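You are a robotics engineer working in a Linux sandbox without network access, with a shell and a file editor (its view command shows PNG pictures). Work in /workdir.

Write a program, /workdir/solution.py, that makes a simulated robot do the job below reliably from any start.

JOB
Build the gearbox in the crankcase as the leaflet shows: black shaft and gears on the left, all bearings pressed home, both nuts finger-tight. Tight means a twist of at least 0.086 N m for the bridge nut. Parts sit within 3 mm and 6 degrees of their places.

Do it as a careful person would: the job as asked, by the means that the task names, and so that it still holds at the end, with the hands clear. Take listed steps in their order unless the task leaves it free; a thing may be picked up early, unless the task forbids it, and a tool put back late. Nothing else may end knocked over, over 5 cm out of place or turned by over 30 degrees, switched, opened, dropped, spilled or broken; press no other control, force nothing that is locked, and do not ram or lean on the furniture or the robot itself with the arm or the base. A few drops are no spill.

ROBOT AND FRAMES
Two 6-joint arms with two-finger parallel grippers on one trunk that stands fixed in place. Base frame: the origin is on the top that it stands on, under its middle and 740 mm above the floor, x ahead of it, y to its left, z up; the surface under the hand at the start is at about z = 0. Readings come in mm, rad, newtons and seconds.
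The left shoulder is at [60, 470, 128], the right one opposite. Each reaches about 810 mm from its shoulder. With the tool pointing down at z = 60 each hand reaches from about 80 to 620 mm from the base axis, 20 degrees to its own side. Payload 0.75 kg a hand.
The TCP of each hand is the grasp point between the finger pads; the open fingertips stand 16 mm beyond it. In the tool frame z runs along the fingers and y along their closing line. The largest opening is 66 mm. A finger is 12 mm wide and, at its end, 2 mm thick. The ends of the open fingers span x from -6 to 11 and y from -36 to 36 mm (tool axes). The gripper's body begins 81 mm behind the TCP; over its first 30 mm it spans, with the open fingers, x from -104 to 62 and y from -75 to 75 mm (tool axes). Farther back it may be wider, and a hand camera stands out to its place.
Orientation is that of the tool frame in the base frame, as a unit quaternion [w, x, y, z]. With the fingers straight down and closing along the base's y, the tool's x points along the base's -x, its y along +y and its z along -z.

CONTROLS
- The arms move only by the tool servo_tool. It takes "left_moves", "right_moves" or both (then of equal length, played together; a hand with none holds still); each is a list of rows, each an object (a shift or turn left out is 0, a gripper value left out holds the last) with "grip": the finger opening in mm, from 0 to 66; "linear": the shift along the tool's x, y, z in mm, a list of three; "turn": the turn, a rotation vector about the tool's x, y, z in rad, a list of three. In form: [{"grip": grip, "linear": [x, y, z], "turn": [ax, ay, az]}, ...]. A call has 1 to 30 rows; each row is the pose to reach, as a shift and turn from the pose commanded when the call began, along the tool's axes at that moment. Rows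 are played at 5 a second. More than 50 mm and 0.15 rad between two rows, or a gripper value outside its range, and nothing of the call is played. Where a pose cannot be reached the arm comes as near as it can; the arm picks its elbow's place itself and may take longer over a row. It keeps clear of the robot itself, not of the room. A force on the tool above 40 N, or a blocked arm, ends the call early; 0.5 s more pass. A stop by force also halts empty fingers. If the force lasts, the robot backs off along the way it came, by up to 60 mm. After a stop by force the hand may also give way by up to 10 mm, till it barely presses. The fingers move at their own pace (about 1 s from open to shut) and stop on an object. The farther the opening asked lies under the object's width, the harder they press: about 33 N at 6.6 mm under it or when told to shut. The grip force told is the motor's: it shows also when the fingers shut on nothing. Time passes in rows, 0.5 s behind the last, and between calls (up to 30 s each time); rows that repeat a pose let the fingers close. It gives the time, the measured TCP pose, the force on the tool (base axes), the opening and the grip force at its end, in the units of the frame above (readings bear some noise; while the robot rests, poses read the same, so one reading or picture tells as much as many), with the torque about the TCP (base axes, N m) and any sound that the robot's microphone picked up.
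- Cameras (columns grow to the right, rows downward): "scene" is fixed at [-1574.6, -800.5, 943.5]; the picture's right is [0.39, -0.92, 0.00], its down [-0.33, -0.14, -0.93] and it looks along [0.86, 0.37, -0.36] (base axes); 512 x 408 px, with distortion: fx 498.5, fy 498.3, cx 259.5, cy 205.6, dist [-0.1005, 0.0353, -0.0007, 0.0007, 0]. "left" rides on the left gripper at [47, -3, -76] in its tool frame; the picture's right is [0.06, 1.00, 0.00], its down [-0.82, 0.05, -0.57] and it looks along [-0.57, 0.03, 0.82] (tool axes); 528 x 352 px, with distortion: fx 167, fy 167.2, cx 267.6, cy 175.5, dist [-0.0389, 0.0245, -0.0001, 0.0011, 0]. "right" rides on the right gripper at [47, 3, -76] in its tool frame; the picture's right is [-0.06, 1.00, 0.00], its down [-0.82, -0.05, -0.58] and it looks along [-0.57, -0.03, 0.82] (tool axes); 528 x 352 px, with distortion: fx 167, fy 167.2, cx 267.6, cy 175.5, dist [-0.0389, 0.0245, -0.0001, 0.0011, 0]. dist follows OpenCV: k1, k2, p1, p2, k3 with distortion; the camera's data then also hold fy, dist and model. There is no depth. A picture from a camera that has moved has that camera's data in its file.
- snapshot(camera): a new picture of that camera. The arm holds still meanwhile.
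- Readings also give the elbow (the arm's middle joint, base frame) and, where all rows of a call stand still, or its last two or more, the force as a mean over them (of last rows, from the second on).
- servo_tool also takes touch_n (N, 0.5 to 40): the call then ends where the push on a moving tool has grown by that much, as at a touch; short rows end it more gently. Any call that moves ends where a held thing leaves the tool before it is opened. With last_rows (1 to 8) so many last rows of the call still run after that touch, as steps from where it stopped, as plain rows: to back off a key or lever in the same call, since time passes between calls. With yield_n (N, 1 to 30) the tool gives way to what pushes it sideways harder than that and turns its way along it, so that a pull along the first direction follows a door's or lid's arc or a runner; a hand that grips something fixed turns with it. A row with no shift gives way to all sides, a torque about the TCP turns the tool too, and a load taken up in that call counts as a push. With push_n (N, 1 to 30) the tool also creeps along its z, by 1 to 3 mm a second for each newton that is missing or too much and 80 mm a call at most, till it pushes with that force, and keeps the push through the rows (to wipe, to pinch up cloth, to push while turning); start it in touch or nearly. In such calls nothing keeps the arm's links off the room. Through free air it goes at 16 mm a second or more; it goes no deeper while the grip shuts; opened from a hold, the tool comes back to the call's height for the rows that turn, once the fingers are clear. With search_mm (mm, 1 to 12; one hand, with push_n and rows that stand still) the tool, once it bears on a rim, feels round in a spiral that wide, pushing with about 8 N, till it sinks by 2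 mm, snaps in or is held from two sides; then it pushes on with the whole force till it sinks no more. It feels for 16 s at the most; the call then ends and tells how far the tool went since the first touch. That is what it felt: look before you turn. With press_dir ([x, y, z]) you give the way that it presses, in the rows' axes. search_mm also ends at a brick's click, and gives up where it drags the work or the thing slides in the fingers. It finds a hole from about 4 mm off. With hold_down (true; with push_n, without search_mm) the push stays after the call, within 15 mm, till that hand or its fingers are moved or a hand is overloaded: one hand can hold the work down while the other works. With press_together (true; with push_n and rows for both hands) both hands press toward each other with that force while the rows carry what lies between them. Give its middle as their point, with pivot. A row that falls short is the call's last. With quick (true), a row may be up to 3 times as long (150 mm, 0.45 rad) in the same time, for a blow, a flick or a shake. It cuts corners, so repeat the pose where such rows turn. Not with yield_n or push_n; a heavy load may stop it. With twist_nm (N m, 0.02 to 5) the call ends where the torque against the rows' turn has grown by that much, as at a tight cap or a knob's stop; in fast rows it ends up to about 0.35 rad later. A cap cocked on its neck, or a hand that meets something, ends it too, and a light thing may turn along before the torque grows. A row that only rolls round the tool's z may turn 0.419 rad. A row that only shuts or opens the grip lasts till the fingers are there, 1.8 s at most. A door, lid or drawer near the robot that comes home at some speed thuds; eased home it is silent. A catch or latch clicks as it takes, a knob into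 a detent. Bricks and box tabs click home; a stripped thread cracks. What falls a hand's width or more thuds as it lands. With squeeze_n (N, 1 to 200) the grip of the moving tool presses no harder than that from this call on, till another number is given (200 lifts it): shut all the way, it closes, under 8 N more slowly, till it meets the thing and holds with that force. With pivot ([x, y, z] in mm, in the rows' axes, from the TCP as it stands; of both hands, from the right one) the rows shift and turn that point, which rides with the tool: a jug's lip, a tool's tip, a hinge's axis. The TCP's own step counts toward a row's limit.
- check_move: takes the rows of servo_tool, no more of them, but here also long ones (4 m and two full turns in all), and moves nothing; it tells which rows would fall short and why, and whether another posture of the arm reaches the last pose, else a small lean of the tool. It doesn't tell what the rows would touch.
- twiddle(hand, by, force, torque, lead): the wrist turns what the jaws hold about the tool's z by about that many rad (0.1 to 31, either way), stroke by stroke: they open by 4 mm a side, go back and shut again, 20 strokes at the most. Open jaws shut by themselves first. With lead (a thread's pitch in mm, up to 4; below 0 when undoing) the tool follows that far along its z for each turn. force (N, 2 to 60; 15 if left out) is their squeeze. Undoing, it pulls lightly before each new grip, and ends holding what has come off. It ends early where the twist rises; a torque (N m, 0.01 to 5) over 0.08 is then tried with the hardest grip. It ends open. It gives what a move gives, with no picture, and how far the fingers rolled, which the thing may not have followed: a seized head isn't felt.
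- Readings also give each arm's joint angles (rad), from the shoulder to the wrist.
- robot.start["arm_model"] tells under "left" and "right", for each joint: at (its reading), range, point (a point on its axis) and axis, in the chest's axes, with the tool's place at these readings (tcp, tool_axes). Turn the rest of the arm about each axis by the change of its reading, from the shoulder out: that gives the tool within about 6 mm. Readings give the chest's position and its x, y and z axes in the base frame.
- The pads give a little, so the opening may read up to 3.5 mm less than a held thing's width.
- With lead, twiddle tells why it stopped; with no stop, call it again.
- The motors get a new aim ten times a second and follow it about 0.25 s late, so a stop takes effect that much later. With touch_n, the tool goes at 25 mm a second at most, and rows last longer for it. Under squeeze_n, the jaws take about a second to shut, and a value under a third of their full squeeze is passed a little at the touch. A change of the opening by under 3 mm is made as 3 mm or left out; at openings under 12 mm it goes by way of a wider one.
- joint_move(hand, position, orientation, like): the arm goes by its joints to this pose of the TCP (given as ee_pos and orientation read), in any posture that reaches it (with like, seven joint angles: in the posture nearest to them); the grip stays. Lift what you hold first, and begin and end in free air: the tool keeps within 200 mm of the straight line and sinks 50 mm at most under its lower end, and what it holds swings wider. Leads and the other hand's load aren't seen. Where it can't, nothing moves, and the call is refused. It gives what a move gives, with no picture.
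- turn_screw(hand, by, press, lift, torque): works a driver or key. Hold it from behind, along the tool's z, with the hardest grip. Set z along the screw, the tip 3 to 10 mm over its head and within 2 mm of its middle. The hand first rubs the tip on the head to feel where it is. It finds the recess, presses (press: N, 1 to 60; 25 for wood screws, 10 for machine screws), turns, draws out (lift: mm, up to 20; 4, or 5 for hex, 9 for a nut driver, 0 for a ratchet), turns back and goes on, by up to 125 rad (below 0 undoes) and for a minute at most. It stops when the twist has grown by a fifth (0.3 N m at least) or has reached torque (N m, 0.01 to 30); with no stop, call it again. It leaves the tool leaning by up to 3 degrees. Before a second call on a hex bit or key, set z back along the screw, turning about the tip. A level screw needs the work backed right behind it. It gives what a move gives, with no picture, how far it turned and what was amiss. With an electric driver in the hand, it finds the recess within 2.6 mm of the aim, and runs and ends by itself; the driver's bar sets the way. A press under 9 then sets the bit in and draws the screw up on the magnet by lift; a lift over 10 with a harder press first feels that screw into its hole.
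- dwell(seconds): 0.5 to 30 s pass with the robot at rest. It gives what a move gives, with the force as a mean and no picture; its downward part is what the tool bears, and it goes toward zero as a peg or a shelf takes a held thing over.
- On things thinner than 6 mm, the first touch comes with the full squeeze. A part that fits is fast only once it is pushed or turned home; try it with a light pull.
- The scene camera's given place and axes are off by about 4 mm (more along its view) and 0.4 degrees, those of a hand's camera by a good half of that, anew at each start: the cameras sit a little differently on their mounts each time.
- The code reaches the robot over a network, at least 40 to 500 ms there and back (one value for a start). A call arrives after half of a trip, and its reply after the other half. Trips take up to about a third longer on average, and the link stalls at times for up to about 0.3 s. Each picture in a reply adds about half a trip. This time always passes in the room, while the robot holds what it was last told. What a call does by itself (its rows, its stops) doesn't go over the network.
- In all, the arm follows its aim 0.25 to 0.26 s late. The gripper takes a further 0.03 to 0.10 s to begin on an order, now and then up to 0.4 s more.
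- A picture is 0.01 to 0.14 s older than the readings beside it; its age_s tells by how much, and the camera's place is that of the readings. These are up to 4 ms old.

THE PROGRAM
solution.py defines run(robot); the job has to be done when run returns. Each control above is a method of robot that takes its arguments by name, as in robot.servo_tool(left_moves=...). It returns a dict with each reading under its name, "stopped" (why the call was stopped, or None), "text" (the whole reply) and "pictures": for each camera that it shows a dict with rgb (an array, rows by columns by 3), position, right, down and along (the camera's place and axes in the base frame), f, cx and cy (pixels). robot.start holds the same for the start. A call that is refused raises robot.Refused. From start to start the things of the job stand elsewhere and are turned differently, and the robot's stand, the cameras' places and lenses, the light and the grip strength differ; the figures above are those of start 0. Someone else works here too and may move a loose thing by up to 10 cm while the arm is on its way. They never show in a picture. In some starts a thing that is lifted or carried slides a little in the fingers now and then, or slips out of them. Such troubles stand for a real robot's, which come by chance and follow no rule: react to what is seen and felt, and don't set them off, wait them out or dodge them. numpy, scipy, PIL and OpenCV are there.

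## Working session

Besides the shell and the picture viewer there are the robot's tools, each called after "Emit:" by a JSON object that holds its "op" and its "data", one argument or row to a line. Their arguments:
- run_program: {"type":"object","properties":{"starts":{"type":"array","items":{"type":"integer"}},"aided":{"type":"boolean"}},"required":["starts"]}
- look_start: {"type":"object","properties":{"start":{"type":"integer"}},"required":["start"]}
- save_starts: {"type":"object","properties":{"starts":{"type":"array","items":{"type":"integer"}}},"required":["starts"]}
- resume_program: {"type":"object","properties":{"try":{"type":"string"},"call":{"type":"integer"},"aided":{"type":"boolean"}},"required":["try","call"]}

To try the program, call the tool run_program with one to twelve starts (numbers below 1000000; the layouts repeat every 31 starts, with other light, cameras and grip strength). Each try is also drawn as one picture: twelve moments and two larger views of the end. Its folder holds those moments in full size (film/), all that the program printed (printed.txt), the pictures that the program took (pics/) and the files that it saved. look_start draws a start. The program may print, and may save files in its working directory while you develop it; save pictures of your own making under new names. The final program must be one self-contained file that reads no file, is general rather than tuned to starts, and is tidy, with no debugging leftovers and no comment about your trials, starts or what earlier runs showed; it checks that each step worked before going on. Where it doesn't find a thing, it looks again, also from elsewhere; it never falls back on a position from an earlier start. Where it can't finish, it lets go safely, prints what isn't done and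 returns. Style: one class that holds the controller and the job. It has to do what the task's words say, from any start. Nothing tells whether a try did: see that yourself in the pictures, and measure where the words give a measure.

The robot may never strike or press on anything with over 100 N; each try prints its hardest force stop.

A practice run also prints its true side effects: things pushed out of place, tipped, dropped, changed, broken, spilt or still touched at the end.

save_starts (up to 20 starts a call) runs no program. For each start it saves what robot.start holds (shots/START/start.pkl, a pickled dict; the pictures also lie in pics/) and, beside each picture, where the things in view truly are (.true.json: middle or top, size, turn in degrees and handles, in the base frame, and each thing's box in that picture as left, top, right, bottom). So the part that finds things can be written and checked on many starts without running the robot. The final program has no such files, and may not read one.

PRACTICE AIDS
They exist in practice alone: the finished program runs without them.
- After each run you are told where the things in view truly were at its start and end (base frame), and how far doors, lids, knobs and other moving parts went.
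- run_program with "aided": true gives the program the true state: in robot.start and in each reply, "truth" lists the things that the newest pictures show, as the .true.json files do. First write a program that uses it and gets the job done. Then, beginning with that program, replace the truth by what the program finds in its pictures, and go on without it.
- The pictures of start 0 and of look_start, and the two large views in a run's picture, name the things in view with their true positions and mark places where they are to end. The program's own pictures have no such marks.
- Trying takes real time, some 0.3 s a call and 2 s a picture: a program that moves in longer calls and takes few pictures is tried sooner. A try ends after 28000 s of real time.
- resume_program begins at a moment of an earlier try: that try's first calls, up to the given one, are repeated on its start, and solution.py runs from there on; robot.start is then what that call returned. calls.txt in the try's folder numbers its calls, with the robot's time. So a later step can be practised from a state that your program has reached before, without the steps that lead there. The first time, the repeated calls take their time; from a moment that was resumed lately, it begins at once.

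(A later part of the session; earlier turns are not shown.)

```bash
cd /workdir; cat src/10_head.py src/20_geometry.py src/22_parts.py src/25_solids.py
```

```text
"""Builds the gearbox of the leaflet with two soft arms and their hand cameras.

The arms first calibrate themselves on the crankcase's bolt holes and on the parts that lie on the
bench. Each part is then found, picked up, measured in the fingers, brought to its place and checked.
Lengths are in mm; a pose is a 4 x 4 matrix in the base frame.
"""
from types import SimpleNamespace as Record

import cv2
import numpy as np
from scipy import ndimage
from scipy.spatial import ConvexHull
from scipy.spatial.transform import Rotation

X, Y, Z = np.eye(3)
DOWN = np.diag([-1.0, 1.0, -1.0])

# The robot.
JOINTS = [0, 1, 3, 4, 5, 6]
DEAD_BAND = np.array([2.2, 11.0, 5.5, 1.0, 1.3, 1.3]) / 1000
STILL = np.array([.5, .7, .7, 1.3, 1.3, 3.0]) / 1000
REVERSAL = .003
STIFFNESS = np.array([43, 265, 227, 78, 37, 10.4]) * 1000
CALIBRATION_SPREAD = np.array([6, 6, 4, .008, .008] + [.05] * 6 + [2.5] * 3 + [.005] * 3)
CONTACT, BEARING, LAG = 8.0, 5.0, 2.0
WRIST, REACH = 200.0, 575.0
TIP, PAD_X = 16.0, 3.0
OPEN = 66.0
FINGER = np.array([(x, y, z) for z, xs, ys in ((16, (-3, 9), (0, 2.5)), (0, (-9, 13), (1.5, 8)),
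                                               (-47, (-27, 27), (7, 26)), (-75, (-21, 21), (7, 26)))
                   for x in xs for y in ys], float)
BODY = np.array([(x, y, -92, 19) for x in (-19, 4) for y in (-60, -40, -20, 0, 20, 40, 60)]
                + [(-60, 0, -118, 27), (-91, 0, -118, 27), (52, 0, -84, 15)]
                + [(0, 0, z, 44) for z in (-135, -168, -200)], float)
MARGIN, HOVER = 18.0, 35.0
PROBES = np.array([(0, 0), (1.5, 0), (-1.5, 0), (0, 1.5), (0, -1.5), (2.2, 2), (-2.2, -2), (2.2, -2), (-2.2, 2)])
ROUTE_HEIGHTS = (75, 150, 190)
RELAY_LEANS, RELAY_COST = (.1, .3, .5, .7, -.15, -.35), 7.0

# The crankcase in its own frame: the origin is on the bench, midway between the two seats.
BOLT_HOLES = np.array([[-57.44, 82.94], [-59.05, -10.28], [-45.32, -98.83], [45.74, -98.47], [64.94, -12.23],
                       [148.95, -2.72], [134.92, 80.09], [81.12, 96.39], [26.31, 103.8]])
CASE_AHEAD = 300.0
RIM_Z = 45.4
LEAFLET_LEAN = .33
SEAT_Y, SEAT_Z = 20.58, 38.5
STUD_Y, STUD_Z, PILLAR_Z = 82.3, 124.0, 101.0

# Colours against the bench: log brightness, log red over green, log blue over green.
HOLE, SHADE = (-.7, .03, .03), (-.1, 0, 0)
STEEL, WHITE, BLACK = (.3, .12, .13), (.6, .12, .13), (-.7, .1, .1)
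RED, YELLOW, BLUE, BRASS = (-.1, .8, .1), (.25, .3, -.62), (0, -.22, .52), (-.1, .25, -.48)
GOLD, GOLD_TEETH = (.05, .3, -.45), (-.1, .13, -.2)
STEEL_TEETH, BLACK_TEETH = (-.12, .07, .06), (-.55, .05, .05)
COLOUR_WEIGHT, EDGE_WEIGHT = np.float32([1, 2, 2]), np.float32([1, 3, 3])
REDNESS, YELLOWNESS, BLUENESS = (1, -1, 0), (.5, .5, -1), (-1, 0, 1)
LIGHT, DARK = (.33, .33, .33), (-.33, -.33, -.33)


def unit(vector):
    return vector / np.linalg.norm(vector, axis=-1, keepdims=True)


def turn(vector):
    return cv2.Rodrigues(np.asarray(vector, float))[0]


def turn_vector(matrix):
    return Rotation.from_matrix(matrix).as_rotvec()


def pose(position=(0, 0, 0), axes=np.eye(3)):
    result = np.eye(4)
    result[:3, :3], result[:3, 3] = axes, position
    return result


def square(axes):
    u, _, vt = np.linalg.svd(np.array(axes, float).T)
    return u @ vt


def invert(frame):
    return pose(-frame[:3, 3] @ frame[:3, :3], frame[:3, :3].T)


def carry(frame, points):
    return np.asarray(points, float) @ frame[:3, :3].T + frame[:3, 3]


def shifted(frame, shift):
    return pose(frame[:3, 3] + shift, frame[:3, :3])


def nudged(frame, twist):
    """The frame, shifted by twist[:3] and turned about its own origin by twist[3:] (base axes)."""
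    return pose(frame[:3, 3] + twist[:3], turn(twist[3:]) @ frame[:3, :3])


def difference(goal, frame):
    return np.r_[goal[:3, 3] - frame[:3, 3], turn_vector(goal[:3, :3] @ frame[:3, :3].T)]


def tool_pose(position, yaw, lean=0.0):
    """Fingers down, the camera looking along yaw; a positive lean points the fingers that way, too."""
    return pose(position, turn(Z * yaw) @ turn(-Y * lean) @ DOWN)


def wrap(angle, period=2 * np.pi):
    return (angle + period / 2) % period - period / 2


def circle(count):
    angles = np.arange(count) * 2 * np.pi / count
    return np.c_[np.cos(angles), np.sin(angles), np.zeros(count)]


def chain(arm, angles):
    """The tool's pose at these joint angles, and each joint's axis and a point on it."""
    rotation, shift, axes, points = np.eye(3), np.zeros(3), [], []
    for axis, point, angle in zip(arm.axes, arm.points, angles - arm.zero):
        axes.append(rotation @ axis)
        points.append(rotation @ point + shift)
        rotation = rotation @ turn(axis * angle)
        shift = points[-1] - rotation @ point
    return pose(shift, rotation) @ arm.tool, np.array(axes), np.array(points)


def twists(axes, points, at):
    return np.c_[np.cross(axes, at - points), axes].T


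def solve_chain(arm, goal, angles):
    """The joint angles near the given ones that reach the goal, or None."""
    angles = np.array(angles, float)
    for _ in range(25):
        tool, axes, points = chain(arm, angles)
        error = difference(goal, tool)
        if np.abs(error[:3]).max() < .005 and np.abs(error[3:]).max() < 2e-5:
            return angles
        step = np.linalg.lstsq(twists(axes, points, tool[:3, 3]), error, rcond=None)[0]
        angles += step / max(1, np.abs(step).max() / .5)
    return None


def mounting(arm):
    """Where the arm's foot truly stands, against where it is said to."""
    tilt = turn(np.r_[arm.calibration[3:5], 0])
    return pose(arm.calibration[:3] + arm.shoulder - tilt @ arm.shoulder, tilt)


def true_tool(arm, angles):
    return mounting(arm) @ chain(arm, angles + arm.calibration[5:11])[0]


def true_mount(arm):
    return arm.mount @ pose(arm.calibration[11:14], turn(arm.calibration[14:]))


def true_camera(arm, angles):
    """The hand camera's pose, and how it moves with each figure of the calibration."""
    foot = mounting(arm)
    tool, axes, points = chain(arm, angles + arm.calibration[5:11])
    camera = foot @ tool @ true_mount(arm)
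    slopes = np.zeros((6, len(arm.calibration)))
    slopes[:3, :3] = np.eye(3)
    slopes[:, 3:5] = twists(np.eye(3)[:2], carry(foot, arm.shoulder), camera[:3, 3])
    slopes[:, 5:11] = twists(axes @ foot[:3, :3].T, carry(foot, points), camera[:3, 3])
    slopes[:3, 11:14] = slopes[3:, 14:] = camera[:3, :3]
    return camera, slopes


def joint_angles(arm, goal, stretch=0.0):
    """The readings at which the tool truly has this pose, or None where it is out of the arm's easy reach."""
    goal = invert(mounting(arm)) @ goal
    wrist = carry(goal, -WRIST * Z) - arm.shoulder
    if np.linalg.norm(wrist) > REACH + stretch:
        return None
    seed = np.array([np.arctan2(wrist[1], wrist[0]) * arm.axes[0, 2], .2, 1.3, 0, 1.6, 0])
    tool, axes, _ = chain(arm, seed)
    seed[5] = np.arctan2(np.cross(tool[:3, 1], goal[:3, 1]) @ axes[5], tool[:3, 1] @ goal[:3, 1])
    angles = solve_chain(arm, goal, seed)
    if angles is None:
        return None
    angles -= arm.calibration[5:11]
    room = np.minimum(angles - arm.limits[:, 0], arm.limits[:, 1] - angles)
    return angles if room.min() > .14 - stretch / 150 else None


def rows_between(arm, start, goal, stride):
    """How many rows a move between two sets of joint angles needs."""
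    tools = [chain(arm, angles)[0] for angles in np.linspace(start, goal, 5)]
    steps = np.array([difference(after, before) for before, after in zip(tools, tools[1:])]) * 4
    return 1 + int(max(np.linalg.norm(steps[:, :3], axis=1).max() / stride,
                       np.linalg.norm(steps[:, 3:], axis=1).max() / .135))




def grip_pose(frame, yaw, lean, depth):
    """The pads' middles on a part's axis, their tips that deep under its top."""
    return tool_pose(carry(frame, -Z * depth), yaw, lean) @ pose((-PAD_X, 0, -TIP))


def strain(arm, angles):
    """Grows as the arm stretches and its wrist twists, where it moves less exactly."""
    wrist = chain(arm, angles)[2][4] - arm.shoulder
    return (max(0, np.linalg.norm(wrist) - 440) / 90) ** 2 + .08 * angles[5] ** 2 + .3 * angles[3] ** 2


def heading(frame):
    return np.arctan2(frame[1, 0], frame[0, 0])


def opening(kind):
    return min(OPEN, kind.width + 12)


def loop(corners, step):
    """Points at even steps round an anticlockwise polygon, and their outward normals."""
    corners = np.r_[corners, corners[:1]]
    along = np.r_[0, np.cumsum(np.linalg.norm(np.diff(corners, axis=0), axis=1))]
    marks = np.linspace(0, along[-1], int(along[-1] / step), endpoint=False) + step / 2
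    before, after = (np.array([np.interp(marks + lead, along, axis) for axis in corners.T]).T for lead in (-.2, .2))
    return np.c_[(before + after) / 2, np.cross(unit(after - before), Z)]


def bridge_face():
    rims = np.vstack([circle(48) * radius + X * side * x for x, radius in ((SEAT_Y, 20.7), (STUD_Y, 11)) for side in (1, -1)])
    holes = [circle(48) * radius + X * side * x for x, radius in ((SEAT_Y, 14), (STUD_Y, 4.1)) for side in (1, -1)]
    return np.vstack([loop(rims[ConvexHull(rims[:, :2]).vertices], 5)] + [loop(hole, 2.5) for hole in holes])


def sprocket_face():
    angles = np.arange(260) * 2 * np.pi / 260
    return loop(circle(260) * (23.3 + 6.7 * (1 - np.abs(np.sin(6.5 * angles))) ** 1.2)[:, None] - 2.5 * Z, 2.3)


def kind_of(profile, width, depth, count=1, length=0.0, bands=None, ring=None, bore=0.0, face=None, wall=0.0):
    """profile: (radius, depth under the top) at the end of each section; length draws it out sideways.
    width and depth: where the fingertips grip it. bands: the top face's colours out to each radius.
    ring: the colour axis and radii of its clearest band. face: a plate's outline, and wall: its thickness."""
    return Record(profile=profile, radius=max(profile)[0], height=profile[-1][1], width=width, depth=depth, count=count,
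                  length=length, bands=bands, ring=ring, bore=bore, face=face, wall=wall)


def bearing(radius, height, depth, seal, axis, inner, outer):
    return kind_of([(radius, height)], 2 * radius, depth, 2, ring=(axis, inner, outer),
                   bands=[(5.8, HOLE), (inner, STEEL), (outer, seal), (radius, STEEL)])


def gear(radius, body, paint, axis, inner, outer):
    bands = [(8.6, HOLE), (inner, body), (outer, paint), (radius, BLACK_TEETH if body == BLACK else STEEL_TEETH)]
    return kind_of([(radius, 12)], 2 * radius, 8, bands=bands, ring=(axis, 8.6 if paint == WHITE else inner, outer))


PARTS = {
    "large bearing": bearing(16, 10, 5.5, BLACK, DARK, 9.6, 13.23),
    "small bearing": bearing(14, 8, 4.5, RED, REDNESS, 8.09, 12.35),
    "white gear": gear(30.5, STEEL, WHITE, LIGHT, 21.6, 26.18),
    "red silver gear": gear(27, STEEL, RED, REDNESS, 18.11, 22.68),
    "red black gear": gear(17.3, BLACK, RED, REDNESS, 10.25, 13.43),
    "yellow silver gear": gear(24.5, STEEL, YELLOW, YELLOWNESS, 15.56, 19.78),
    "yellow black gear": gear(20, BLACK, YELLOW, YELLOWNESS, 10.89, 15.75),
    "blue silver gear": gear(21.7, STEEL, BLUE, BLUENESS, 13.08, 17.04),
    "blue black gear": gear(22.5, BLACK, BLUE, BLUENESS, 13.32, 18.45),
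    "spacer": kind_of([(11.3, .6), (12, 7.4), (11.3, 8)], 24, 5, 2, bore=8.7, bands=[(8.3, (-.5, .03, 0)), (12.3, BRASS)]),
    "sprocket": kind_of([(10, 2.5), (29.8, 12)], 59, 8.5, face=sprocket_face(), wall=9.5,
                        bands=[(4.5, HOLE), (23, GOLD), (29.5, GOLD_TEETH)]),
    "nut": kind_of([(5.8, .7), (6.5, 8.2), (8.4, 10)], 12.5, 5.5, 2, bands=[(8.5, (-.9, .1, .13))]),
    "bridge": kind_of([(20.5, 10)], 41, 7, length=145, face=bridge_face()),
    "main shaft": kind_of([(5, .8), (6, 15), (7.5, 15.8), (8.5, 59.5), (13.5, 71.5), (10.5, 74.5), (6, 83)], 17, 28),
    "output shaft": kind_of([(4.3, 1.5), (5.8, 29), (7.5, 29.8), (8.5, 85.5), (10.5, 88.5), (6, 97)], 17, 42),
    "board": kind_of([(22, 16)], 44, 0, length=84, wall=16,
                     face=loop(np.array([(60, 22, 0), (-60, 22, 0), (-60, -22, 0), (60, -22, 0)]), 4)),
}


def solid(frame, radius, height, length=0.0, width=0.0):
    """A body under the frame's origin: an upright cylinder, drawn out along x by length and along y by width."""
    return np.r_[invert(frame @ pose(-Z * height / 2))[:3].ravel(), length / 2, width / 2, height / 2, radius]


def sections(kind):
    """(radius, top, bottom) of each section of a part, as depths under its top."""
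    return [(radius, top, bottom) for (_, top), (radius, bottom) in zip([(0, 0)] + kind.profile, kind.profile)]


def solids_of(kind, frame):
    return [solid(frame @ pose(-Z * top), radius, bottom - top, kind.length) for radius, top, bottom in sections(kind)]


def clearance(balls, solids):
    """The least gap between balls (x, y, z, radius) and solids."""
    solids = np.asarray(solids)
    frames = solids[:, :12].reshape(-1, 3, 4)
    over = np.abs(frames[..., :3] @ balls[:, :3].T + frames[..., 3:]) - solids[:, 12:15, None]
    aside, above = np.hypot(*np.maximum(over[:, :2], 0).transpose(1, 0, 2)) - solids[:, 15:], over[:, 2]
    gaps = np.hypot(np.maximum(aside, 0), np.maximum(above, 0)) + np.minimum(np.maximum(aside, above), 0)
    return (gaps - balls[:, 3]).min()


def carry_balls(frame, balls):
    return np.c_[carry(frame, balls[:, :3]), balls[:, 3]]


def hand_balls(width):
    """Balls that fill the gripper, in the tool's frame."""
    cuts, balls = FINGER.reshape(-1, 4, 3)[::-1], []
    for z in (15, 10, 4, -4, -14, -28, -44, -62):
        x0, y0, x1, y1 = (np.interp(z, cuts[:, 0, 2], cuts[:, corner, axis]) for corner in (0, 3) for axis in (0, 1))
        radius = (y1 - y0) / 2
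        balls += [(x, side * (width + y0 + y1) / 2, z, radius)
                  for x in np.linspace(x0 + radius, x1 - radius, 4) for side in (1, -1)]
    return np.r_[balls, BODY]


def balls_of(kind):
    """Balls that fill a part, in its own frame."""
    balls = []
    for radius, top, bottom in sections(kind):
        size = min(radius, (bottom - top) / 2)
        balls += [(*(point + (x, 0, -depth)), size) for point in circle(12 if size < radius else 1) * (radius - size)
                  for x in np.linspace(-kind.length / 2, kind.length / 2, 1 + int(kind.length / 20))
                  for depth in np.linspace(top + size, bottom - size, 1 + int((bottom - top) / 13))]
    return np.array(balls)


def arm_balls(arm, angles, hand):
    """The hand's balls and those of the forearm, in the base frame."""
    tool, _, points = chain(arm, angles + arm.calibration[5:11])
    forearm = np.c_[np.linspace(points[2], points[4], 6)[1:-1], np.full(4, 40.0)]
    return carry_balls(mounting(arm), np.r_[carry_balls(tool, hand), forearm])
```

```bash
cd /workdir; cat src/30_vision.py
```

```text
def camera_of(picture):
    return pose(picture["position"], square([picture["right"], picture["down"], picture["along"]]))


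def distort(lens, points):
    k1, k2, p1, p2, k3 = lens.distortion
    x, y = points[..., 0], points[..., 1]
    r = x * x + y * y
    gain = 1 + r * (k1 + r * (k2 + r * k3))
    return np.stack([x * gain + 2 * p1 * x * y + p2 * (r + 2 * x * x),
                     y * gain + p1 * (r + 2 * y * y) + 2 * p2 * x * y], -1)


def project(view, points):
    local = carry(invert(view.camera), points)
    flat = np.clip(local[..., :2] / np.maximum(local[..., 2:], 1e-3), -2.5, 2.5)
    return distort(view.lens, flat) * view.lens.focal + view.lens.centre


def sample(view, image, points, outside=0.0):
    pixels = project(view, points).astype(np.float32)
    return cv2.remap(image, pixels[..., 0], pixels[..., 1], cv2.INTER_CUBIC, borderValue=(outside,) * 3)


def in_sight(view, points):
    """Whether these points fall in the picture and clear of the fingers."""
    pixels = np.rint(project(view, points)).astype(int)
    rows, columns = view.clear.shape
    return view.clear[pixels[..., 1].clip(0, rows - 1), pixels[..., 0].clip(0, columns - 1)]


def rays_to(view, points):
    return unit(carry(invert(view.camera), points))


def on_plane(camera, rays, frame):
    """Where the camera's rays meet the frame's xy plane, in that frame."""
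    local = invert(frame) @ camera
    rays = rays @ local[:3, :3].T
    return local[:3, 3] - rays * (local[2, 3] / rays[..., 2:])


def grid(centre, half, step):
    steps = np.arange(-round(half / step), round(half / step) + 1) * step
    return np.asarray(centre, float) + np.stack(np.meshgrid(steps, steps, [0.0], indexing="ij"), -1)[:, :, 0]


def radii(half, step):
    return np.linalg.norm(grid((0, 0, 0), half, step), axis=2)


def correlate(image, kernel):
    return cv2.filter2D(image, -1, kernel.astype(np.float32), borderType=cv2.BORDER_CONSTANT)


def peaks(score, points, floor, apart):
    """The score's local maxima over the floor, best first, as (score, point) to a fraction of a cell."""
    found = []
    is_peak = (score == ndimage.maximum_filter(score, apart)) & (score > floor)
    for i, j in np.argwhere(is_peak[1:-1, 1:-1]) + 1:
        point = points[i, j].copy()
        for di, dj in ((1, 0), (0, 1)):
            before, here, after = score[i - di, j - dj], score[i, j], score[i + di, j + dj]
            point += (points[i + di, j + dj] - points[i, j]) * (after - before) / (4 * here - 2 * before - 2 * after + 1e-6)
        found.append((float(score[i, j]), point))
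    return sorted(found, key=lambda entry: -entry[0])


def channel(view, axis):
    return view.rgb @ np.float32(axis)


def log_colours(rgb):
    logs = np.log(rgb + 20)
    return np.dstack([logs.mean(2), logs[..., 0] - logs[..., 1], logs[..., 2] - logs[..., 1]])


def against_bench(rgb):
    """The picture's colours less those of the green bench around each pixel."""
    colours = log_colours(rgb)
    smooth = cv2.GaussianBlur(colours, (0, 0), 1.5)
    green = (smooth[..., 1] < -.08) & (smooth[..., 2] < -.04) & (smooth[..., 2] > -.45) & (smooth[..., 0] > 4.1)
    typical = np.median(colours[green], 0) if green.sum() > 300 else np.float32([4.9, -.14, -.15])
    bench = (np.abs(smooth - typical) < (.5, .06, .06)).all(2).astype(np.float32)[..., None]
    weight = cv2.GaussianBlur(bench, (0, 0), 20)[..., None]
    return colours - (cv2.GaussianBlur(colours * bench, (0, 0), 20) + .02 * typical) / (weight + .02)


def likeness(colours, pattern, window):
    """At each cell: the cosine between the colours under the window and the pattern, and their ratio."""
    colours, pattern = colours * COLOUR_WEIGHT, pattern * COLOUR_WEIGHT * window[..., None]
    common = sum(correlate(np.ascontiguousarray(colours[..., k]), pattern[..., k]) for k in range(3))
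    power = np.maximum(correlate((colours ** 2).sum(2), window), 1e-3)
    own = (pattern ** 2).sum()
    return common / np.sqrt(power * own), common / own


def round_parts_in(view, centre, half, kinds=[k for k in PARTS if PARTS[k].bands], step=1.25):
    """The round parts that lie flat within a square, as (kind, score, middle of the top face)."""
    points = grid(np.add(centre, 9 * Z), half + 36, step)
    colours = sample(view, view.colours, points)
    usable = in_sight(view, points) & (unit(points - view.camera[:3, 3])[..., 2] < -.6)
    found = []
    for name in kinds:
        kind = PARTS[name]
        distance = radii(kind.radius + 5, step)
        pattern = np.full(distance.shape + (3,), SHADE, np.float32)
        for radius, colour in kind.bands[::-1]:
            pattern[distance < radius] = colour
        window = distance < kind.radius + (5 if name == "nut" else 2)
        score, strength = likeness(colours, cv2.GaussianBlur(pattern, (0, 0), 1.1 / step), window)
        whole = correlate(usable.astype(np.float32), window / window.sum()) > .9
        for value, point in peaks(score * whole * (strength > .5), points, .76, 9):
            top = pose(np.add(centre, Z * kind.height))
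            found.append((name, value, carry(top, on_plane(view.camera, rays_to(view, point), top))))
    kept = []
    for name, value, point in sorted(found, key=lambda entry: -entry[1] - .002 * PARTS[entry[0]].radius):
        if all(np.linalg.norm(point - other) > .8 * (PARTS[name].radius + PARTS[rival].radius)
               for rival, _, other in kept):
            kept.append((name, value, point))
    return kept


def edges(view, image, points, normals, span):
    """For each point: how far along its normal the image rises most steeply, and how steeply."""
    steps = np.arange(-span, span + .1, .25)
    values = sample(view, image, points[:, None] + normals[:, None] * steps[:, None])
    slopes = ndimage.gaussian_filter1d(values, 1.3, axis=1, order=1, mode="nearest") * 4
    rows, best = np.arange(len(points)), slopes[:, 1:-1].argmax(1) + 1
    before, here, after = slopes[rows, best - 1], slopes[rows, best], slopes[rows, best + 1]
    offsets = steps[best] + .25 * (after - before) / np.maximum(4 * here - 2 * before - 2 * after, 1e-6)
    sound = (here >= before) & (here >= after) & in_sight(view, points)
    return np.where(sound, offsets, 0), np.where(sound, here, 0)


def ring_rays(view, ring, frame, span=1.75, count=32):
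    """Rays to the middle line of a coloured ring that lies about in the frame's xy plane."""
    axis, inner, outer = ring
    image, spokes = channel(view, axis), circle(count) @ frame[:3, :3].T
    inside, rise = edges(view, image, frame[:3, 3] + spokes * inner, spokes, span)
    outside, fall = edges(view, image, frame[:3, 3] + spokes * outer, -spokes, span)
    contrast = np.minimum(rise, fall)
    good = (contrast > max(3, .35 * np.percentile(contrast, 80))) & (np.abs(inside + outside) < 1.5)
    middle = (inner + inside + outer - outside) / 2
    return rays_to(view, frame[:3, 3] + spokes * middle[:, None])[good]


def robust(errors, scale):
    return 1 / np.sqrt(1 + (errors / scale) ** 2)


def plane_slopes(camera, points, normals, up=Z):
    """How points seen on a plane move along their normals when the camera shifts and turns."""
    sight = points - camera[:3, 3]
    along = normals - up * ((normals * sight).sum(1) / (sight @ up))[:, None]
    return np.c_[along, np.cross(sight, along)]


def fit_ring(view, ring, frame, spread, spans=(2.5, 1.5, 1.5)):
    """The pose of a ring near the frame, or None; spread is the doubt in the frame (its own axes)."""
    radius, start, change = (ring[1] + ring[2]) / 2, frame, np.zeros(5)
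    for span in spans:
        rays = ring_rays(view, ring, frame, span)
        if len(rays) < 12:
            return None
        for _ in range(4):
            seen = on_plane(view.camera, rays, frame)
            errors = np.linalg.norm(seen, axis=1) - radius
            local = invert(frame) @ view.camera
            along = plane_slopes(local, seen, unit(seen))[:, :3]
            weights = robust(errors, .4) / .2
            slopes = np.r_[np.c_[along, np.cross(seen, along)[:, :2]] * weights[:, None], np.diag(1 / np.array(spread))]
            change += np.linalg.lstsq(slopes, np.r_[errors * weights, -change / spread], rcond=None)[0]
            frame = start @ pose(change[:3], turn(np.r_[change[3:], 0]))
    return frame if (np.abs(errors) < .45).sum() >= 12 else None


def meets(kind, eye, points):
    """Whether the lines of sight from the eye through these points meet a turned part (all in its frame)."""
    rays, hit = points - eye, np.zeros(points.shape[:-1], bool)
    nearest = -(rays[..., :2] @ eye[:2]) / (rays[..., :2] ** 2).sum(-1)
    for radius, top, bottom in sections(kind):
        ends = np.sort([(-depth - eye[2]) / (rays[..., 2] + 1e-9) for depth in (top, bottom)], 0)
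        hit |= np.linalg.norm(eye[:2] + rays[..., :2] * np.clip(nearest, *ends)[..., None], axis=-1) < radius
    return hit


def turned_outline(kind, eye):
    """Points on a turned part's outline as the eye sees it, and their outward normals (all in its frame)."""
    marks, bearing = [], np.arctan2(eye[1], eye[0])
    for radius, top, bottom in sections(kind):
        opened = np.arccos(min(1, radius / np.hypot(*eye[:2])))
        for side in (turn(Z * (bearing + opened))[:, 0], turn(Z * (bearing - opened))[:, 0]):
            marks += [np.r_[side * radius - Z * depth, side] for depth in np.arange(top + 1.5, bottom - 1, 2.5)]
        spokes = circle(int(3 * radius))
        for depth, way in ((top, Z), (bottom, -Z)):
            rim = spokes * radius - Z * depth
            across = unit(np.cross(np.cross(Z, spokes), rim - eye))
            marks += list(np.c_[rim, across * np.sign((across * (spokes + way)).sum(1))[:, None]])
    marks = np.array(marks)
    return marks[~meets(kind, eye, marks[:, :3] + .3 * marks[:, 3:]) & ~meets(kind, eye, marks[:, :3] + 2 * marks[:, 3:])]


def bore_outline(kind, eye):
    """The same for what shows through its bore."""
    spokes, depths = np.tile(circle(24), (2, 1)), np.repeat([.4, kind.height - .4], 24)
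    rim = spokes * kind.bore - Z * depths[:, None]
    rays = rim - .3 * spokes - eye
    other_end = eye + rays * ((depths - kind.height - eye[2]) / rays[:, 2])[:, None]
    return np.c_[rim, unit(np.cross(np.cross(Z, spokes), rays))][np.linalg.norm(other_end[:, :2], axis=1) < kind.bore]


def plate_outline(kind, eye):
    """The same for a plate: the foot of the walls that face the eye, and the top of the others."""
    normals = kind.face[:, 3:]
    points = kind.face[:, :3] - Z * kind.wall * (((eye - kind.face[:, :3]) * normals).sum(1) > 0)[:, None]
    return np.c_[points, unit(np.cross(np.cross(Z, normals), points - eye))]


def outline(view, kind, frame):
    eye = carry(invert(frame), view.camera[:3, 3])
    marks = turned_outline(kind, eye) if kind.face is None else plate_outline(kind, eye)
    if kind.bore:
        marks = np.r_[marks, bore_outline(kind, eye)]
    return carry(frame, marks[:, :3]), marks[:, 3:] @ frame[:3, :3].T


def colour_edges(view, points, normals, span):
    """For each point: how far along its normal the colour changes most, and how much."""
    steps = np.arange(-span - .5, span + .6, .25)
    line = points[:, None] + normals[:, None] * steps[:, None]
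    colours = log_colours(sample(view, view.rgb, line).clip(0)) * EDGE_WEIGHT
    slopes = np.linalg.norm(ndimage.gaussian_filter1d(colours, 2, axis=1, order=1, mode="nearest"), axis=2) * 4
    best = (slopes * (1 - .3 * (steps / span) ** 2)).argmax(1).clip(1, len(steps) - 2)
    before, here, after = (slopes[np.arange(len(points)), best + k] for k in (-1, 0, 1))
    offsets = steps[best] + np.clip(.25 * (after - before) / np.maximum(4 * here - 2 * before - 2 * after, 1e-6), -.3, .3)
    return offsets, here * (np.abs(offsets) < span)


def fit_outline(view, kind, frame, spread, spans=(4, 2.5, 1.5, 1.5), floor=-1.0):
    """The pose near the frame at which a part's outline lies on the picture's edges, and the share that does.

    spread is the doubt in the frame (its own axes); what lies under the floor's height is hidden."""
    start, change, spread = frame, np.zeros(6), np.array(spread)
    for span in spans:
        points, normals = outline(view, kind, frame)
        shown = in_sight(view, points) & (points[:, 2] > floor)
        if shown.sum() < 12:
            return frame, 0.0
        offsets, strength = colour_edges(view, points[shown], normals[shown], span)
        points, normals = carry(invert(frame), points[shown]), normals[shown] @ frame[:3, :3]
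        slopes, step = np.c_[normals, np.cross(points, normals)], np.zeros(6)
        for _ in range(5):
            misses = offsets - slopes @ step
            weights = np.clip(strength / .08 - .2, 0, 1) * robust(misses, span / 4) ** 2 / .5
            step += np.linalg.lstsq(np.r_[slopes * weights[:, None], np.diag(1 / spread)],
                                    np.r_[misses * weights, -(change + step) / spread], rcond=None)[0]
        change += step
        frame = start @ pose(change[:3], turn(change[3:]))
    return frame, np.mean((np.abs(misses) < .7) & (strength > .03))


def measure(view, kind, frame, spread, floor=-1.0):
    """The pose of a part that is about in the frame's place, or None; spread is the doubt (its own axes)."""
    if kind.ring:
        return fit_ring(view, kind.ring, frame, spread[:5])
    turns = np.arange(4) * np.pi / 26 if kind is PARTS["sprocket"] else [0]
    fits = [fit_outline(view, kind, frame @ pose(axes=turn(Z * angle)), spread, floor=floor) for angle in turns]
    found, share = max(fits, key=lambda fit: fit[1])
    return found if share > .45 else None


def dark_dots(view, centre, half, floor=.78):
    """Bolt holes: dark dots on a light ground, on the level of the centre."""
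    points, distance = grid(centre, half + 7, .6), radii(6, .6)
    grey = sample(view, channel(view, LIGHT), points)
    window = distance < 6
    dot = cv2.GaussianBlur((distance > 2.6).astype(np.float32), (0, 0), 1.2)
    dot = (dot - dot[window].mean()) * window
    mean = correlate(grey, window / window.sum())
    spread = np.sqrt(np.maximum(correlate(grey * grey, window) - mean ** 2 * window.sum(), 1))
    common = correlate(grey, dot)
    score = common / spread / np.linalg.norm(dot) * (common / (dot ** 2).sum() > .3 * mean + 10)
    inside = (np.abs(points - centre).max(2) < half + .7) & in_sight(view, points)
    return [point for _, point in peaks(score * inside, points, floor, 13)]


def refine_camera(view, rays, points, spread):
    """The camera's pose that puts the rays on the points, within spread of its present one; the misses."""
    change, level = np.zeros(6), pose(Z * points[0, 2])
    for _ in range(8):
        camera = nudged(view.camera, change)
        seen = carry(level, on_plane(camera, rays, level))
        misses = np.linalg.norm(seen - points, axis=1)
        weights = np.tile(robust(misses, max(.4, 2 * np.median(misses))) / .2, 2)
        slopes = np.vstack([plane_slopes(camera, seen, np.tile(axis, (len(seen), 1))) for axis in (X, Y)])
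        errors = (points - seen)[:, :2].T.ravel()
        change += np.linalg.lstsq(np.r_[slopes * weights[:, None], np.diag(1 / np.array(spread))],
                                  np.r_[errors * weights, -change / spread], rcond=None)[0]
    return nudged(view.camera, change), misses


def match_bolt_holes(view, centre, half):
    """Finds the crankcase's pattern of holes unaided: its rough frame and {hole number: ray}, or None."""
    dots = np.array(dark_dots(view, np.r_[centre[:2], RIM_Z], half)[:40]).reshape(-1, 3)
    seen, model = dots[:, :2] @ (1, 1j), BOLT_HOLES @ (1, 1j)
    guesses = []
    for a, b in zip(*np.triu_indices(len(model), 1)):
        scales = (seen[None] - seen[:, None]) / (model[b] - model[a])
        for i, j in np.argwhere((np.abs(np.log(np.abs(scales) + 1e-9)) < .25) & (np.abs(np.angle(scales)) < .8)):
            gaps = np.abs((model - model[a])[:, None] * scales[i, j] + seen[i] - seen)
            guesses.append((np.exp(-(gaps.min(1) / 9) ** 2).sum(), gaps))
    for _, gaps in sorted(guesses, key=lambda guess: -guess[0])[:8]:
        holes = np.flatnonzero(gaps.min(1) < 14)
        if len(holes) < 5:
            continue
        matches = gaps.argmin(1)[holes]
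        scale, origin = np.polyfit(model[holes], seen[matches], 1)
        case = pose((origin.real, origin.imag, 0), turn(Z * np.angle(scale)))
        rays = rays_to(view, dots[matches])
        _, misses = refine_camera(view, rays, bolt_holes(case)[holes], [40] * 3 + [.15] * 3)
        if (misses < .8).sum() >= 5:
            return case, {hole: ray for hole, ray, miss in zip(holes, rays, misses) if miss < .8}
    return None


def bolt_holes(case):
    return carry(case, np.c_[BOLT_HOLES, np.full(len(BOLT_HOLES), RIM_Z)])


def track_bolt_holes(view, case, reach):
    """{hole number: ray} for the holes that show within reach of where they should."""
    rays = {}
    for number, hole in enumerate(bolt_holes(case)):
        sight = hole - view.camera[:3, 3]
        if unit(sight)[2] < -.5 and np.linalg.norm(sight) < 380 and in_sight(view, hole):
            dots = dark_dots(view, hole, reach)
            if dots:
                rays[number] = rays_to(view, dots[0])
    return rays


def fingers(width):
    """The corners of the two fingers in the tool's frame."""
    one = FINGER + Y * width / 2
    return np.array([one, one * (1, -1, 1)])


def clear_of_fingers(view):
    mask = np.ones(view.rgb.shape[:2], np.uint8)
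    tool = view.camera @ invert(true_mount(view.arm))
    for corners in fingers(view.width):
        for section in (corners[:8], corners[4:12], corners[8:]):
            hull = cv2.convexHull(project(view, carry(tool, section)).astype(np.float32))
            cv2.fillConvexPoly(mask, np.rint(hull).astype(np.int32), 0)
    mask[[0, -1]] = mask[:, [0, -1]] = 0
    return cv2.erode(mask, np.ones((5, 5), np.uint8)) > 0


class Failure(Exception):
    """A step that did not work."""
```

```bash
cd /workdir; cat src/40_motion.py src/45_routes.py src/50_survey.py
```

```text
class Gearbox:
    """The controller of the two arms, and the job."""

    def __init__(self, robot):
        self.robot = robot
        self.arms = [self.new_arm(side) for side in ("left", "right")]
        self.case, self.leaflet = None, 490.0
        self.things, self.fitted, self.sightings = [], [], []
        self.note(robot.start)
        for arm in self.arms:
            arm.command = arm.angles.copy()
            arm.mount = invert(chain(arm, arm.angles)[0]) @ camera_of(robot.start["pictures"][arm.side])

    # Moving.

    def new_arm(self, side):
        model, chest = self.robot.start["arm_model"][side], np.round(self.robot.start["chest position"])
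        points = np.array(model["point"])[JOINTS] + chest
        return Record(side=side, sign=1 if side == "left" else -1, axes=unit(np.array(model["axis"])[JOINTS]),
                      points=points, zero=np.array(model["at"])[JOINTS], limits=np.array(model["range"])[JOINTS],
                      tool=pose(model["tcp"] + chest, square(model["tool_axes"])), shoulder=points[1],
                      calibration=np.zeros(len(CALIBRATION_SPREAD)), held=None, load=None, parked=False,
                      tip=TIP * Z, ways=np.zeros(6), steps=0, fix=pose())

    def note(self, reply):
        """Takes over a reply's readings; the tool's pose gives steadier angles than the joints' own."""
        for arm in self.arms:
            w, x, y, z = reply[arm.side + "_orientation"]
            tool = pose(reply[arm.side + "_ee_pos"], Rotation.from_quat([x, y, z, w]).as_matrix())
            angles = np.array(reply[arm.side + "_joint angles"])[JOINTS]
            solved = solve_chain(arm, tool, angles)
            arm.angles = angles if solved is None else solved
            arm.width = reply[arm.side + "_gripper_width"]
            arm.force = np.array(reply[arm.side + "_wrist_force"])

    def call(self, control, **arguments):
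        self.reply = getattr(self.robot, control)(**arguments)
        self.note(self.reply)
        return self.reply["stopped"]

    def play(self, arm, waypoints, grip=None, rest=1, stride=45.0, **options):
        """Commands the arm through these joint angles; gives the reason if it was stopped."""
        path, arm.steps = [arm.command], 0
        for goal in waypoints:
            path += list(np.linspace(path[-1], goal, rows_between(arm, path[-1], goal, stride) + 1)[1:])
        path = path[1:] or path
        for first in range(0, len(path), 20):
            chunk = path[first:first + 20] + [path[-1]] * (rest if first + 20 >= len(path) else 0)
            origin = invert(chain(arm, arm.command)[0])
            steps = [origin @ chain(arm, angles)[0] for angles in chunk]
            rows = [{"linear": step[:3, 3].tolist(), "turn": turn_vector(step[:3, :3]).tolist()} for step in steps]
            if grip is not None:
                rows = [dict(row, grip=float(grip)) for row in rows]
            stopped = self.call("servo_tool", **{arm.side + "_moves": rows}, **options)
            arm.command = chunk[-1]
            if stopped:
                arm.command = arm.angles.copy()
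                return stopped
        return None

    def reach(self, arm, goal):
        angles = joint_angles(arm, goal, 15)
        if angles is None:
            raise Failure(f"the {arm.side} arm is at the end of its reach")
        return angles

    def shift(self, arm, goal, force=(0, 0, 0), via=(), **options):
        """Moves to the goal, each joint being commanded past it by its friction and by what the force takes."""
        angles, start = self.reach(arm, goal), via[-1] if len(via) else arm.angles
        tool, axes, points = chain(arm, angles)
        load = twists(axes, points, tool[:3, 3])[:3].T @ force / STIFFNESS
        ahead = angles + load - start
        lead = np.sign(ahead) * DEAD_BAND * (np.abs(ahead) > STILL)
        return self.play(arm, [*via, start + lead, angles + load + lead], **options)

    def steer(self, arm, goal, via=(), **options):
        """A move in free air, after which the way that each joint went tells where its command lies."""
        start = via[-1] if len(via) else arm.angles
        stopped = self.shift(arm, goal, via=via, **options)
        if not stopped and np.linalg.norm(arm.force * (.5, .5, 1)) > CONTACT:
            return "blocked"
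        if not stopped:
            arm.ways = np.sign(arm.angles - start) * (np.abs(arm.angles - start) > 2 * STILL)
            arm.command = arm.angles + np.where(arm.ways, arm.ways * DEAD_BAND,
                                                np.clip(arm.command - arm.angles, -DEAD_BAND, DEAD_BAND))
        return stopped

    def lower(self, arm, goal, *heights, **options):
        """Comes down to these heights over the goal, step by step, and gives how far it is off the last.

        The joints keep their ways, so that their slack stays the same and the scatter of the steps averages out.
        Waist and shoulder would lose a small turn in their friction; the other joints make up for them."""
        for height in heights:
            stop, start, steps = shifted(goal, Z * height), arm.angles, min(arm.steps + 1, 4)
            angles, shoulder = self.reach(arm, stop), self.reach(arm, goal)[1] - start[1]
            still = np.zeros(6, bool)
            still[0] = abs(angles[0] - start[0]) < (1.5 if steps == 1 else 4) * DEAD_BAND[0]
            still[1] = shoulder > -3 * DEAD_BAND[1] and (angles[1] < start[1] if arm.ways[1] > 0 else shoulder < DEAD_BAND[1])
            tool, axes, points = chain(arm, angles + arm.calibration[5:11])
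            slopes = twists(axes, points, carry(tool, arm.tip)) * np.array([1, 1, 1, 20, 20, 20])[:, None]
            angles[~still] += np.linalg.lstsq(slopes[:, ~still], slopes @ ((angles - start) * still), rcond=None)[0]
            ways = np.where(np.abs(angles - start) > REVERSAL, np.sign(angles - start), arm.ways)
            ways[1] = 1 if shoulder > -3 * DEAD_BAND[1] else -1
            arm.ways = np.where(still, arm.ways, ways)
            held = np.r_[(arm.command[0] + start[0]) / 2, arm.command[1:]]
            self.play(arm, [np.where(still, held, angles + ways * DEAD_BAND)], **{"stride": 10, **options})
            going = ((arm.angles - start) * ways > 2 * STILL) & ~still
            slack = arm.command - arm.angles
            error = ways * going * DEAD_BAND - slack
            arm.command = np.where(going | (DEAD_BAND < DEAD_BAND[0]), arm.command + error / np.r_[1, [steps] * 5],
                                   arm.angles + np.clip(slack, -DEAD_BAND, DEAD_BAND))
            arm.steps = steps
        return carry(self.tool(arm), arm.tip) - carry(stop, arm.tip)

    # Keeping clear.

    def solids(self, skip=None, hollow=False):
        """What stands on the bench, as far as it is known; hollow leaves out the crankcase's body."""
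        found = [solid(pose(600 * Z), 50, 600)]
        for arm in self.arms:
            foot = arm.shoulder * (1, 1, 0)
            found += [solid(pose(foot + 75 * Z), 115, 75), solid(pose(foot + 190 * Z), 85, 190)]
        if self.case is not None:
            card = pose((self.leaflet, self.case[1, 3], 0), turn(Y * LEAFLET_LEAN))
            found.append(solid(card @ pose((5, 0, 310)), 5, 310, 0, 450))
            for side in (STUD_Y, -STUD_Y):
                found += [solid(self.case @ pose((0, side, top)), radius, top) for radius, top in ((10, PILLAR_Z), (4, STUD_Z))]
            if not hollow:
                found += [solid(self.case @ pose((-4, 0, RIM_Z)), 20, RIM_Z, 85, 175),
                          solid(self.case @ pose((106, 44, RIM_Z)), 20, RIM_Z, 78, 96),
                          solid(self.case @ pose((0, 0, 12)), 2, 12, 146, 226)]
        for thing in self.things + self.fitted:
            if thing is not skip and not any(thing is arm.load for arm in self.arms):
                found += solids_of(PARTS[thing.name], thing.frame)
        return np.array(found)

    def shape(self, arm, width):
        """Balls that fill the hand and its load, in the tool's frame."""
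        if arm.load is None:
            return hand_balls(width)
        return np.r_[hand_balls(width), carry_balls(arm.held, balls_of(PARTS[arm.load.name]))]

    def raised(self, arm, angles, height):
        """The joint angles with the hand and its load over that height, drawn in if need be."""
        tool = true_tool(arm, angles)
        balls = carry_balls(tool, self.shape(arm, arm.width))
        rise = max(0, height - (balls[:, 2] - balls[:, 3]).min())
        inward = unit((arm.shoulder - tool[:3, 3]) * (1, 1, 0))
        for drawn in range(0, 200, 20):
            found = joint_angles(arm, shifted(tool, Z * rise + inward * drawn))
            if found is not None:
                return found
        return angles

    def home(self, arm):
        return tool_pose(arm.shoulder * (1, 1, 0) + (270, -40 * arm.sign, 265), 0)

    def travel(self, arm, goal, grip=None):
        """Goes to a pose in free air by the lowest route that keeps clear of everything; tells whether it did."""
        angles = joint_angles(arm, goal)
        if angles is None:
            return False
        for other in self.arms:
            if other is not arm and not other.parked:
                self.park(other)
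        solids, shape = np.r_[self.solids(), [solid(pose(), 3000, 100)]], self.shape(arm, max(arm.width, grip or 0))

        def gap(posture):
            return clearance(arm_balls(arm, posture, shape), solids)

        def spare(via):
            """How far the route keeps off, beyond the margin; next to its ends the margin is less."""
            stops = [arm.angles, *via, angles]
            path = np.vstack([np.linspace(a, b, 2 + rows_between(arm, a, b, 18)) for a, b in zip(stops, stops[1:])])
            return min(gap(posture) for posture in path) - min(MARGIN, gap(stops[0]) - 2, gap(angles) - 2)

        routes = [[]]
        for height in ROUTE_HEIGHTS:
            up, over = self.raised(arm, arm.angles, height), self.raised(arm, angles, height)
            routes += [[up], [over], [up, over]]
        routes.append([up, joint_angles(arm, self.home(arm)), over])
        via = next((route for route in routes if spare(route) > 0), None)
        arm.parked = False
        stops = [stop for stop in (max(routes, key=spare) if via is None else via) for _ in range(2)]
        return not self.steer(arm, goal, via=stops, rest=3, grip=grip)

    def park(self, arm):
        arm.parked = True
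        self.travel(arm, self.home(arm))
        arm.parked = True

    # Looking and calibrating.

    def look(self, arm):
        """A new picture of the arm's camera, with where that camera truly is."""
        picture = self.robot.snapshot(camera=arm.side)["pictures"][arm.side]
        angles = solve_chain(arm, camera_of(picture) @ invert(arm.mount), arm.angles)
        if angles is not None:
            arm.angles = angles
        lens = Record(focal=np.array([picture["f"], picture["fy"]]), centre=np.array([picture["cx"], picture["cy"]]),
                      distortion=picture["dist"])
        rgb = np.asarray(picture["rgb"], np.float32)
        view = Record(arm=arm, angles=arm.angles, width=arm.width, camera=true_camera(arm, arm.angles)[0], lens=lens, rgb=rgb,
                      colours=against_bench(rgb))
        view.clear = clear_of_fingers(view)
        return view

    def look_from(self, arm, position, yaw, lean=0.0, roll=0.0):
        goal = tool_pose(position, yaw, lean) @ pose(axes=turn(X * roll))
        return self.look(arm) if self.travel(arm, goal) else None

    def record(self, view, marks, rays):
        """Keeps rays to bolt holes (by number) or parts for the calibration, and fits it anew."""
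        if marks:
            self.sightings.append(Record(arm=view.arm, angles=view.angles, marks=marks, rays=np.array(rays)))
            self.calibrate()
            view.camera = true_camera(view.arm, view.angles)[0]

    def calibrate(self):
        """Fits both arms' errors and the places of the crankcase and the parts to all the sightings."""
        size = len(CALIBRATION_SPREAD)
        parts = {id(mark): mark for seen in self.sightings for mark in seen.marks if isinstance(mark, Record)}
        columns = {key: 2 * size + 3 + 2 * index for index, key in enumerate(parts)}
        spread = np.r_[CALIBRATION_SPREAD, CALIBRATION_SPREAD, np.full(3 + 2 * len(parts), 1e3)]
        for scale in (8, 2, .8, .8):
            normal, pull = np.diag(spread ** -2), np.zeros(len(spread))
            pull[:2 * size] = -np.concatenate([arm.calibration for arm in self.arms]) / spread[:2 * size] ** 2
            holes = bolt_holes(self.case)
            for seen in self.sightings:
                camera, slopes = true_camera(seen.arm, seen.angles)
                points = np.array([mark.frame[:3, 3] if id(mark) in parts else holes[mark] for mark in seen.marks])
                rays = seen.rays @ camera[:3, :3].T
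                hits = camera[:3, 3] + rays * ((points[:, 2] - camera[2, 3]) / rays[:, 2])[:, None]
                doubt = np.linalg.norm(hits - camera[:3, 3], axis=1) / -rays[:, 2] / 900 + .15
                weights = robust(np.linalg.norm(points - hits, axis=1), scale * doubt / .4) / doubt
                for axis in (0, 1):
                    rows, first = np.zeros((len(points), len(spread))), 0 if seen.arm is self.arms[0] else size
                    rows[:, first:first + size] = plane_slopes(camera, hits, np.eye(3)[[axis] * len(hits)]) @ slopes
                    for row, mark, point in zip(rows, seen.marks, points):
                        if id(mark) in parts:
                            row[columns[id(mark)] + axis] = -1
                        else:
                            row[2 * size + axis] = -1
                            row[2 * size + 2] = -np.cross(Z, point - self.case[:3, 3])[axis]
                    rows *= weights[:, None]
                    normal += rows.T @ rows
                    pull += rows.T @ ((points - hits)[:, axis] * weights)
            change = np.linalg.solve(normal, pull)
            for index, arm in enumerate(self.arms):
                arm.calibration = arm.calibration + change[index * size:(index + 1) * size]
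            x, y, yaw = change[2 * size:2 * size + 3]
            self.case = nudged(self.case, np.array([x, y, 0, 0, 0, yaw]))
            for key, part in parts.items():
                part.frame = shifted(part.frame, np.r_[change[columns[key]:columns[key] + 2], 0])

    def sight_case(self, view):
        """Records the bolt holes that show in the view; gives their number."""
        if self.case is not None and sum(seen.arm is view.arm for seen in self.sightings) >= 3:
            rays = track_bolt_holes(view, self.case, 8)
        else:
            centre = np.r_[CASE_AHEAD, view.camera[1, 3], 0] if self.case is None else self.case[:3, 3]
            match = match_bolt_holes(view, centre, 230)
            if match is None:
                return 0
            rays = match[1]
            if self.case is None:
                self.case = match[0]
        self.record(view, list(rays), list(rays.values()))
        return len(rays)

    def sight_parts(self, view):
        """Enters the ringed parts that show in the view into the list, and records them."""
        marks, rays = [], []
        below = view.camera[:3, 3] * (1, 1, 0)
        for name, score, top in round_parts_in(view, below, min(300, 1.2 * view.camera[2, 3])):
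            ring = PARTS[name].ring and fit_ring(view, PARTS[name].ring, pose(top), [3, 3, .1, .002, .002])
            if ring is None:
                continue
            known = [part for part in self.things if part.name == name and np.linalg.norm(part.frame[:3, 3] - top) < 25]
            if not known:
                self.things.append(Record(name=name, frame=pose(ring[:3, 3] * (1, 1, 0) + Z * PARTS[name].height)))
            marks.append(known[0] if known else self.things[-1])
            rays.append(rays_to(view, ring[:3, 3]))
        self.record(view, marks, rays)

    def find_case(self, arm):
        """Scans along the bench till the crankcase's holes show."""
        first = (200, 110, 20) if self.case is None else (max(0, self.case[1, 3] * arm.sign + 90),)
        for side in (*first, 160, 60, -20, 250):
            for ahead, yaw, lean in ((290, -1.3, .2), (240, -.6, .25), (330, -2.1, .15)):
                view = self.look_from(arm, (ahead, arm.sign * side, 175), arm.sign * yaw, lean + max(0, 70 - side) / 250)
                if view and self.sight_case(view):
                    return True
        return False

    def survey(self, arm):
        """Looks at the crankcase and over the arm's half of the bench, with the wrist turned all ways."""
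        if not self.find_case(arm):
            raise Failure("the crankcase was not found")
        middle = max(self.case[1, 3] * arm.sign, 10)
        stands = [(290, middle + 70, -1.5, .1, 0), (330, middle + 60, -2.6, 0, -.15), (260, middle + 40, -.6, .15, .1),
                  (250, middle + 20, .4, 0, .15), (330, middle + 110, -1.9, .3, -.1), (220, middle + 100, -1.0, -.1, -.15),
                  (200, 130, -2.9, .1, 0), (190, 260, -2.6, .1, .1), (290, 280, -.9, -.1, 0), (390, 260, .5, .1, -.1),
                  (420, 330, -.4, .2, .1), (400, 420, 1.5, 0, -.1), (320, 440, 2.4, .15, .1), (300, 400, -1.7, .1, -.1)]
        for ahead, side, yaw, lean, roll in stands:
            view = self.look_from(arm, (ahead, arm.sign * side, 170), arm.sign * yaw, lean, arm.sign * roll)
            if view:
                self.sight_case(view)
                self.sight_parts(view)
        self.park(arm)
```

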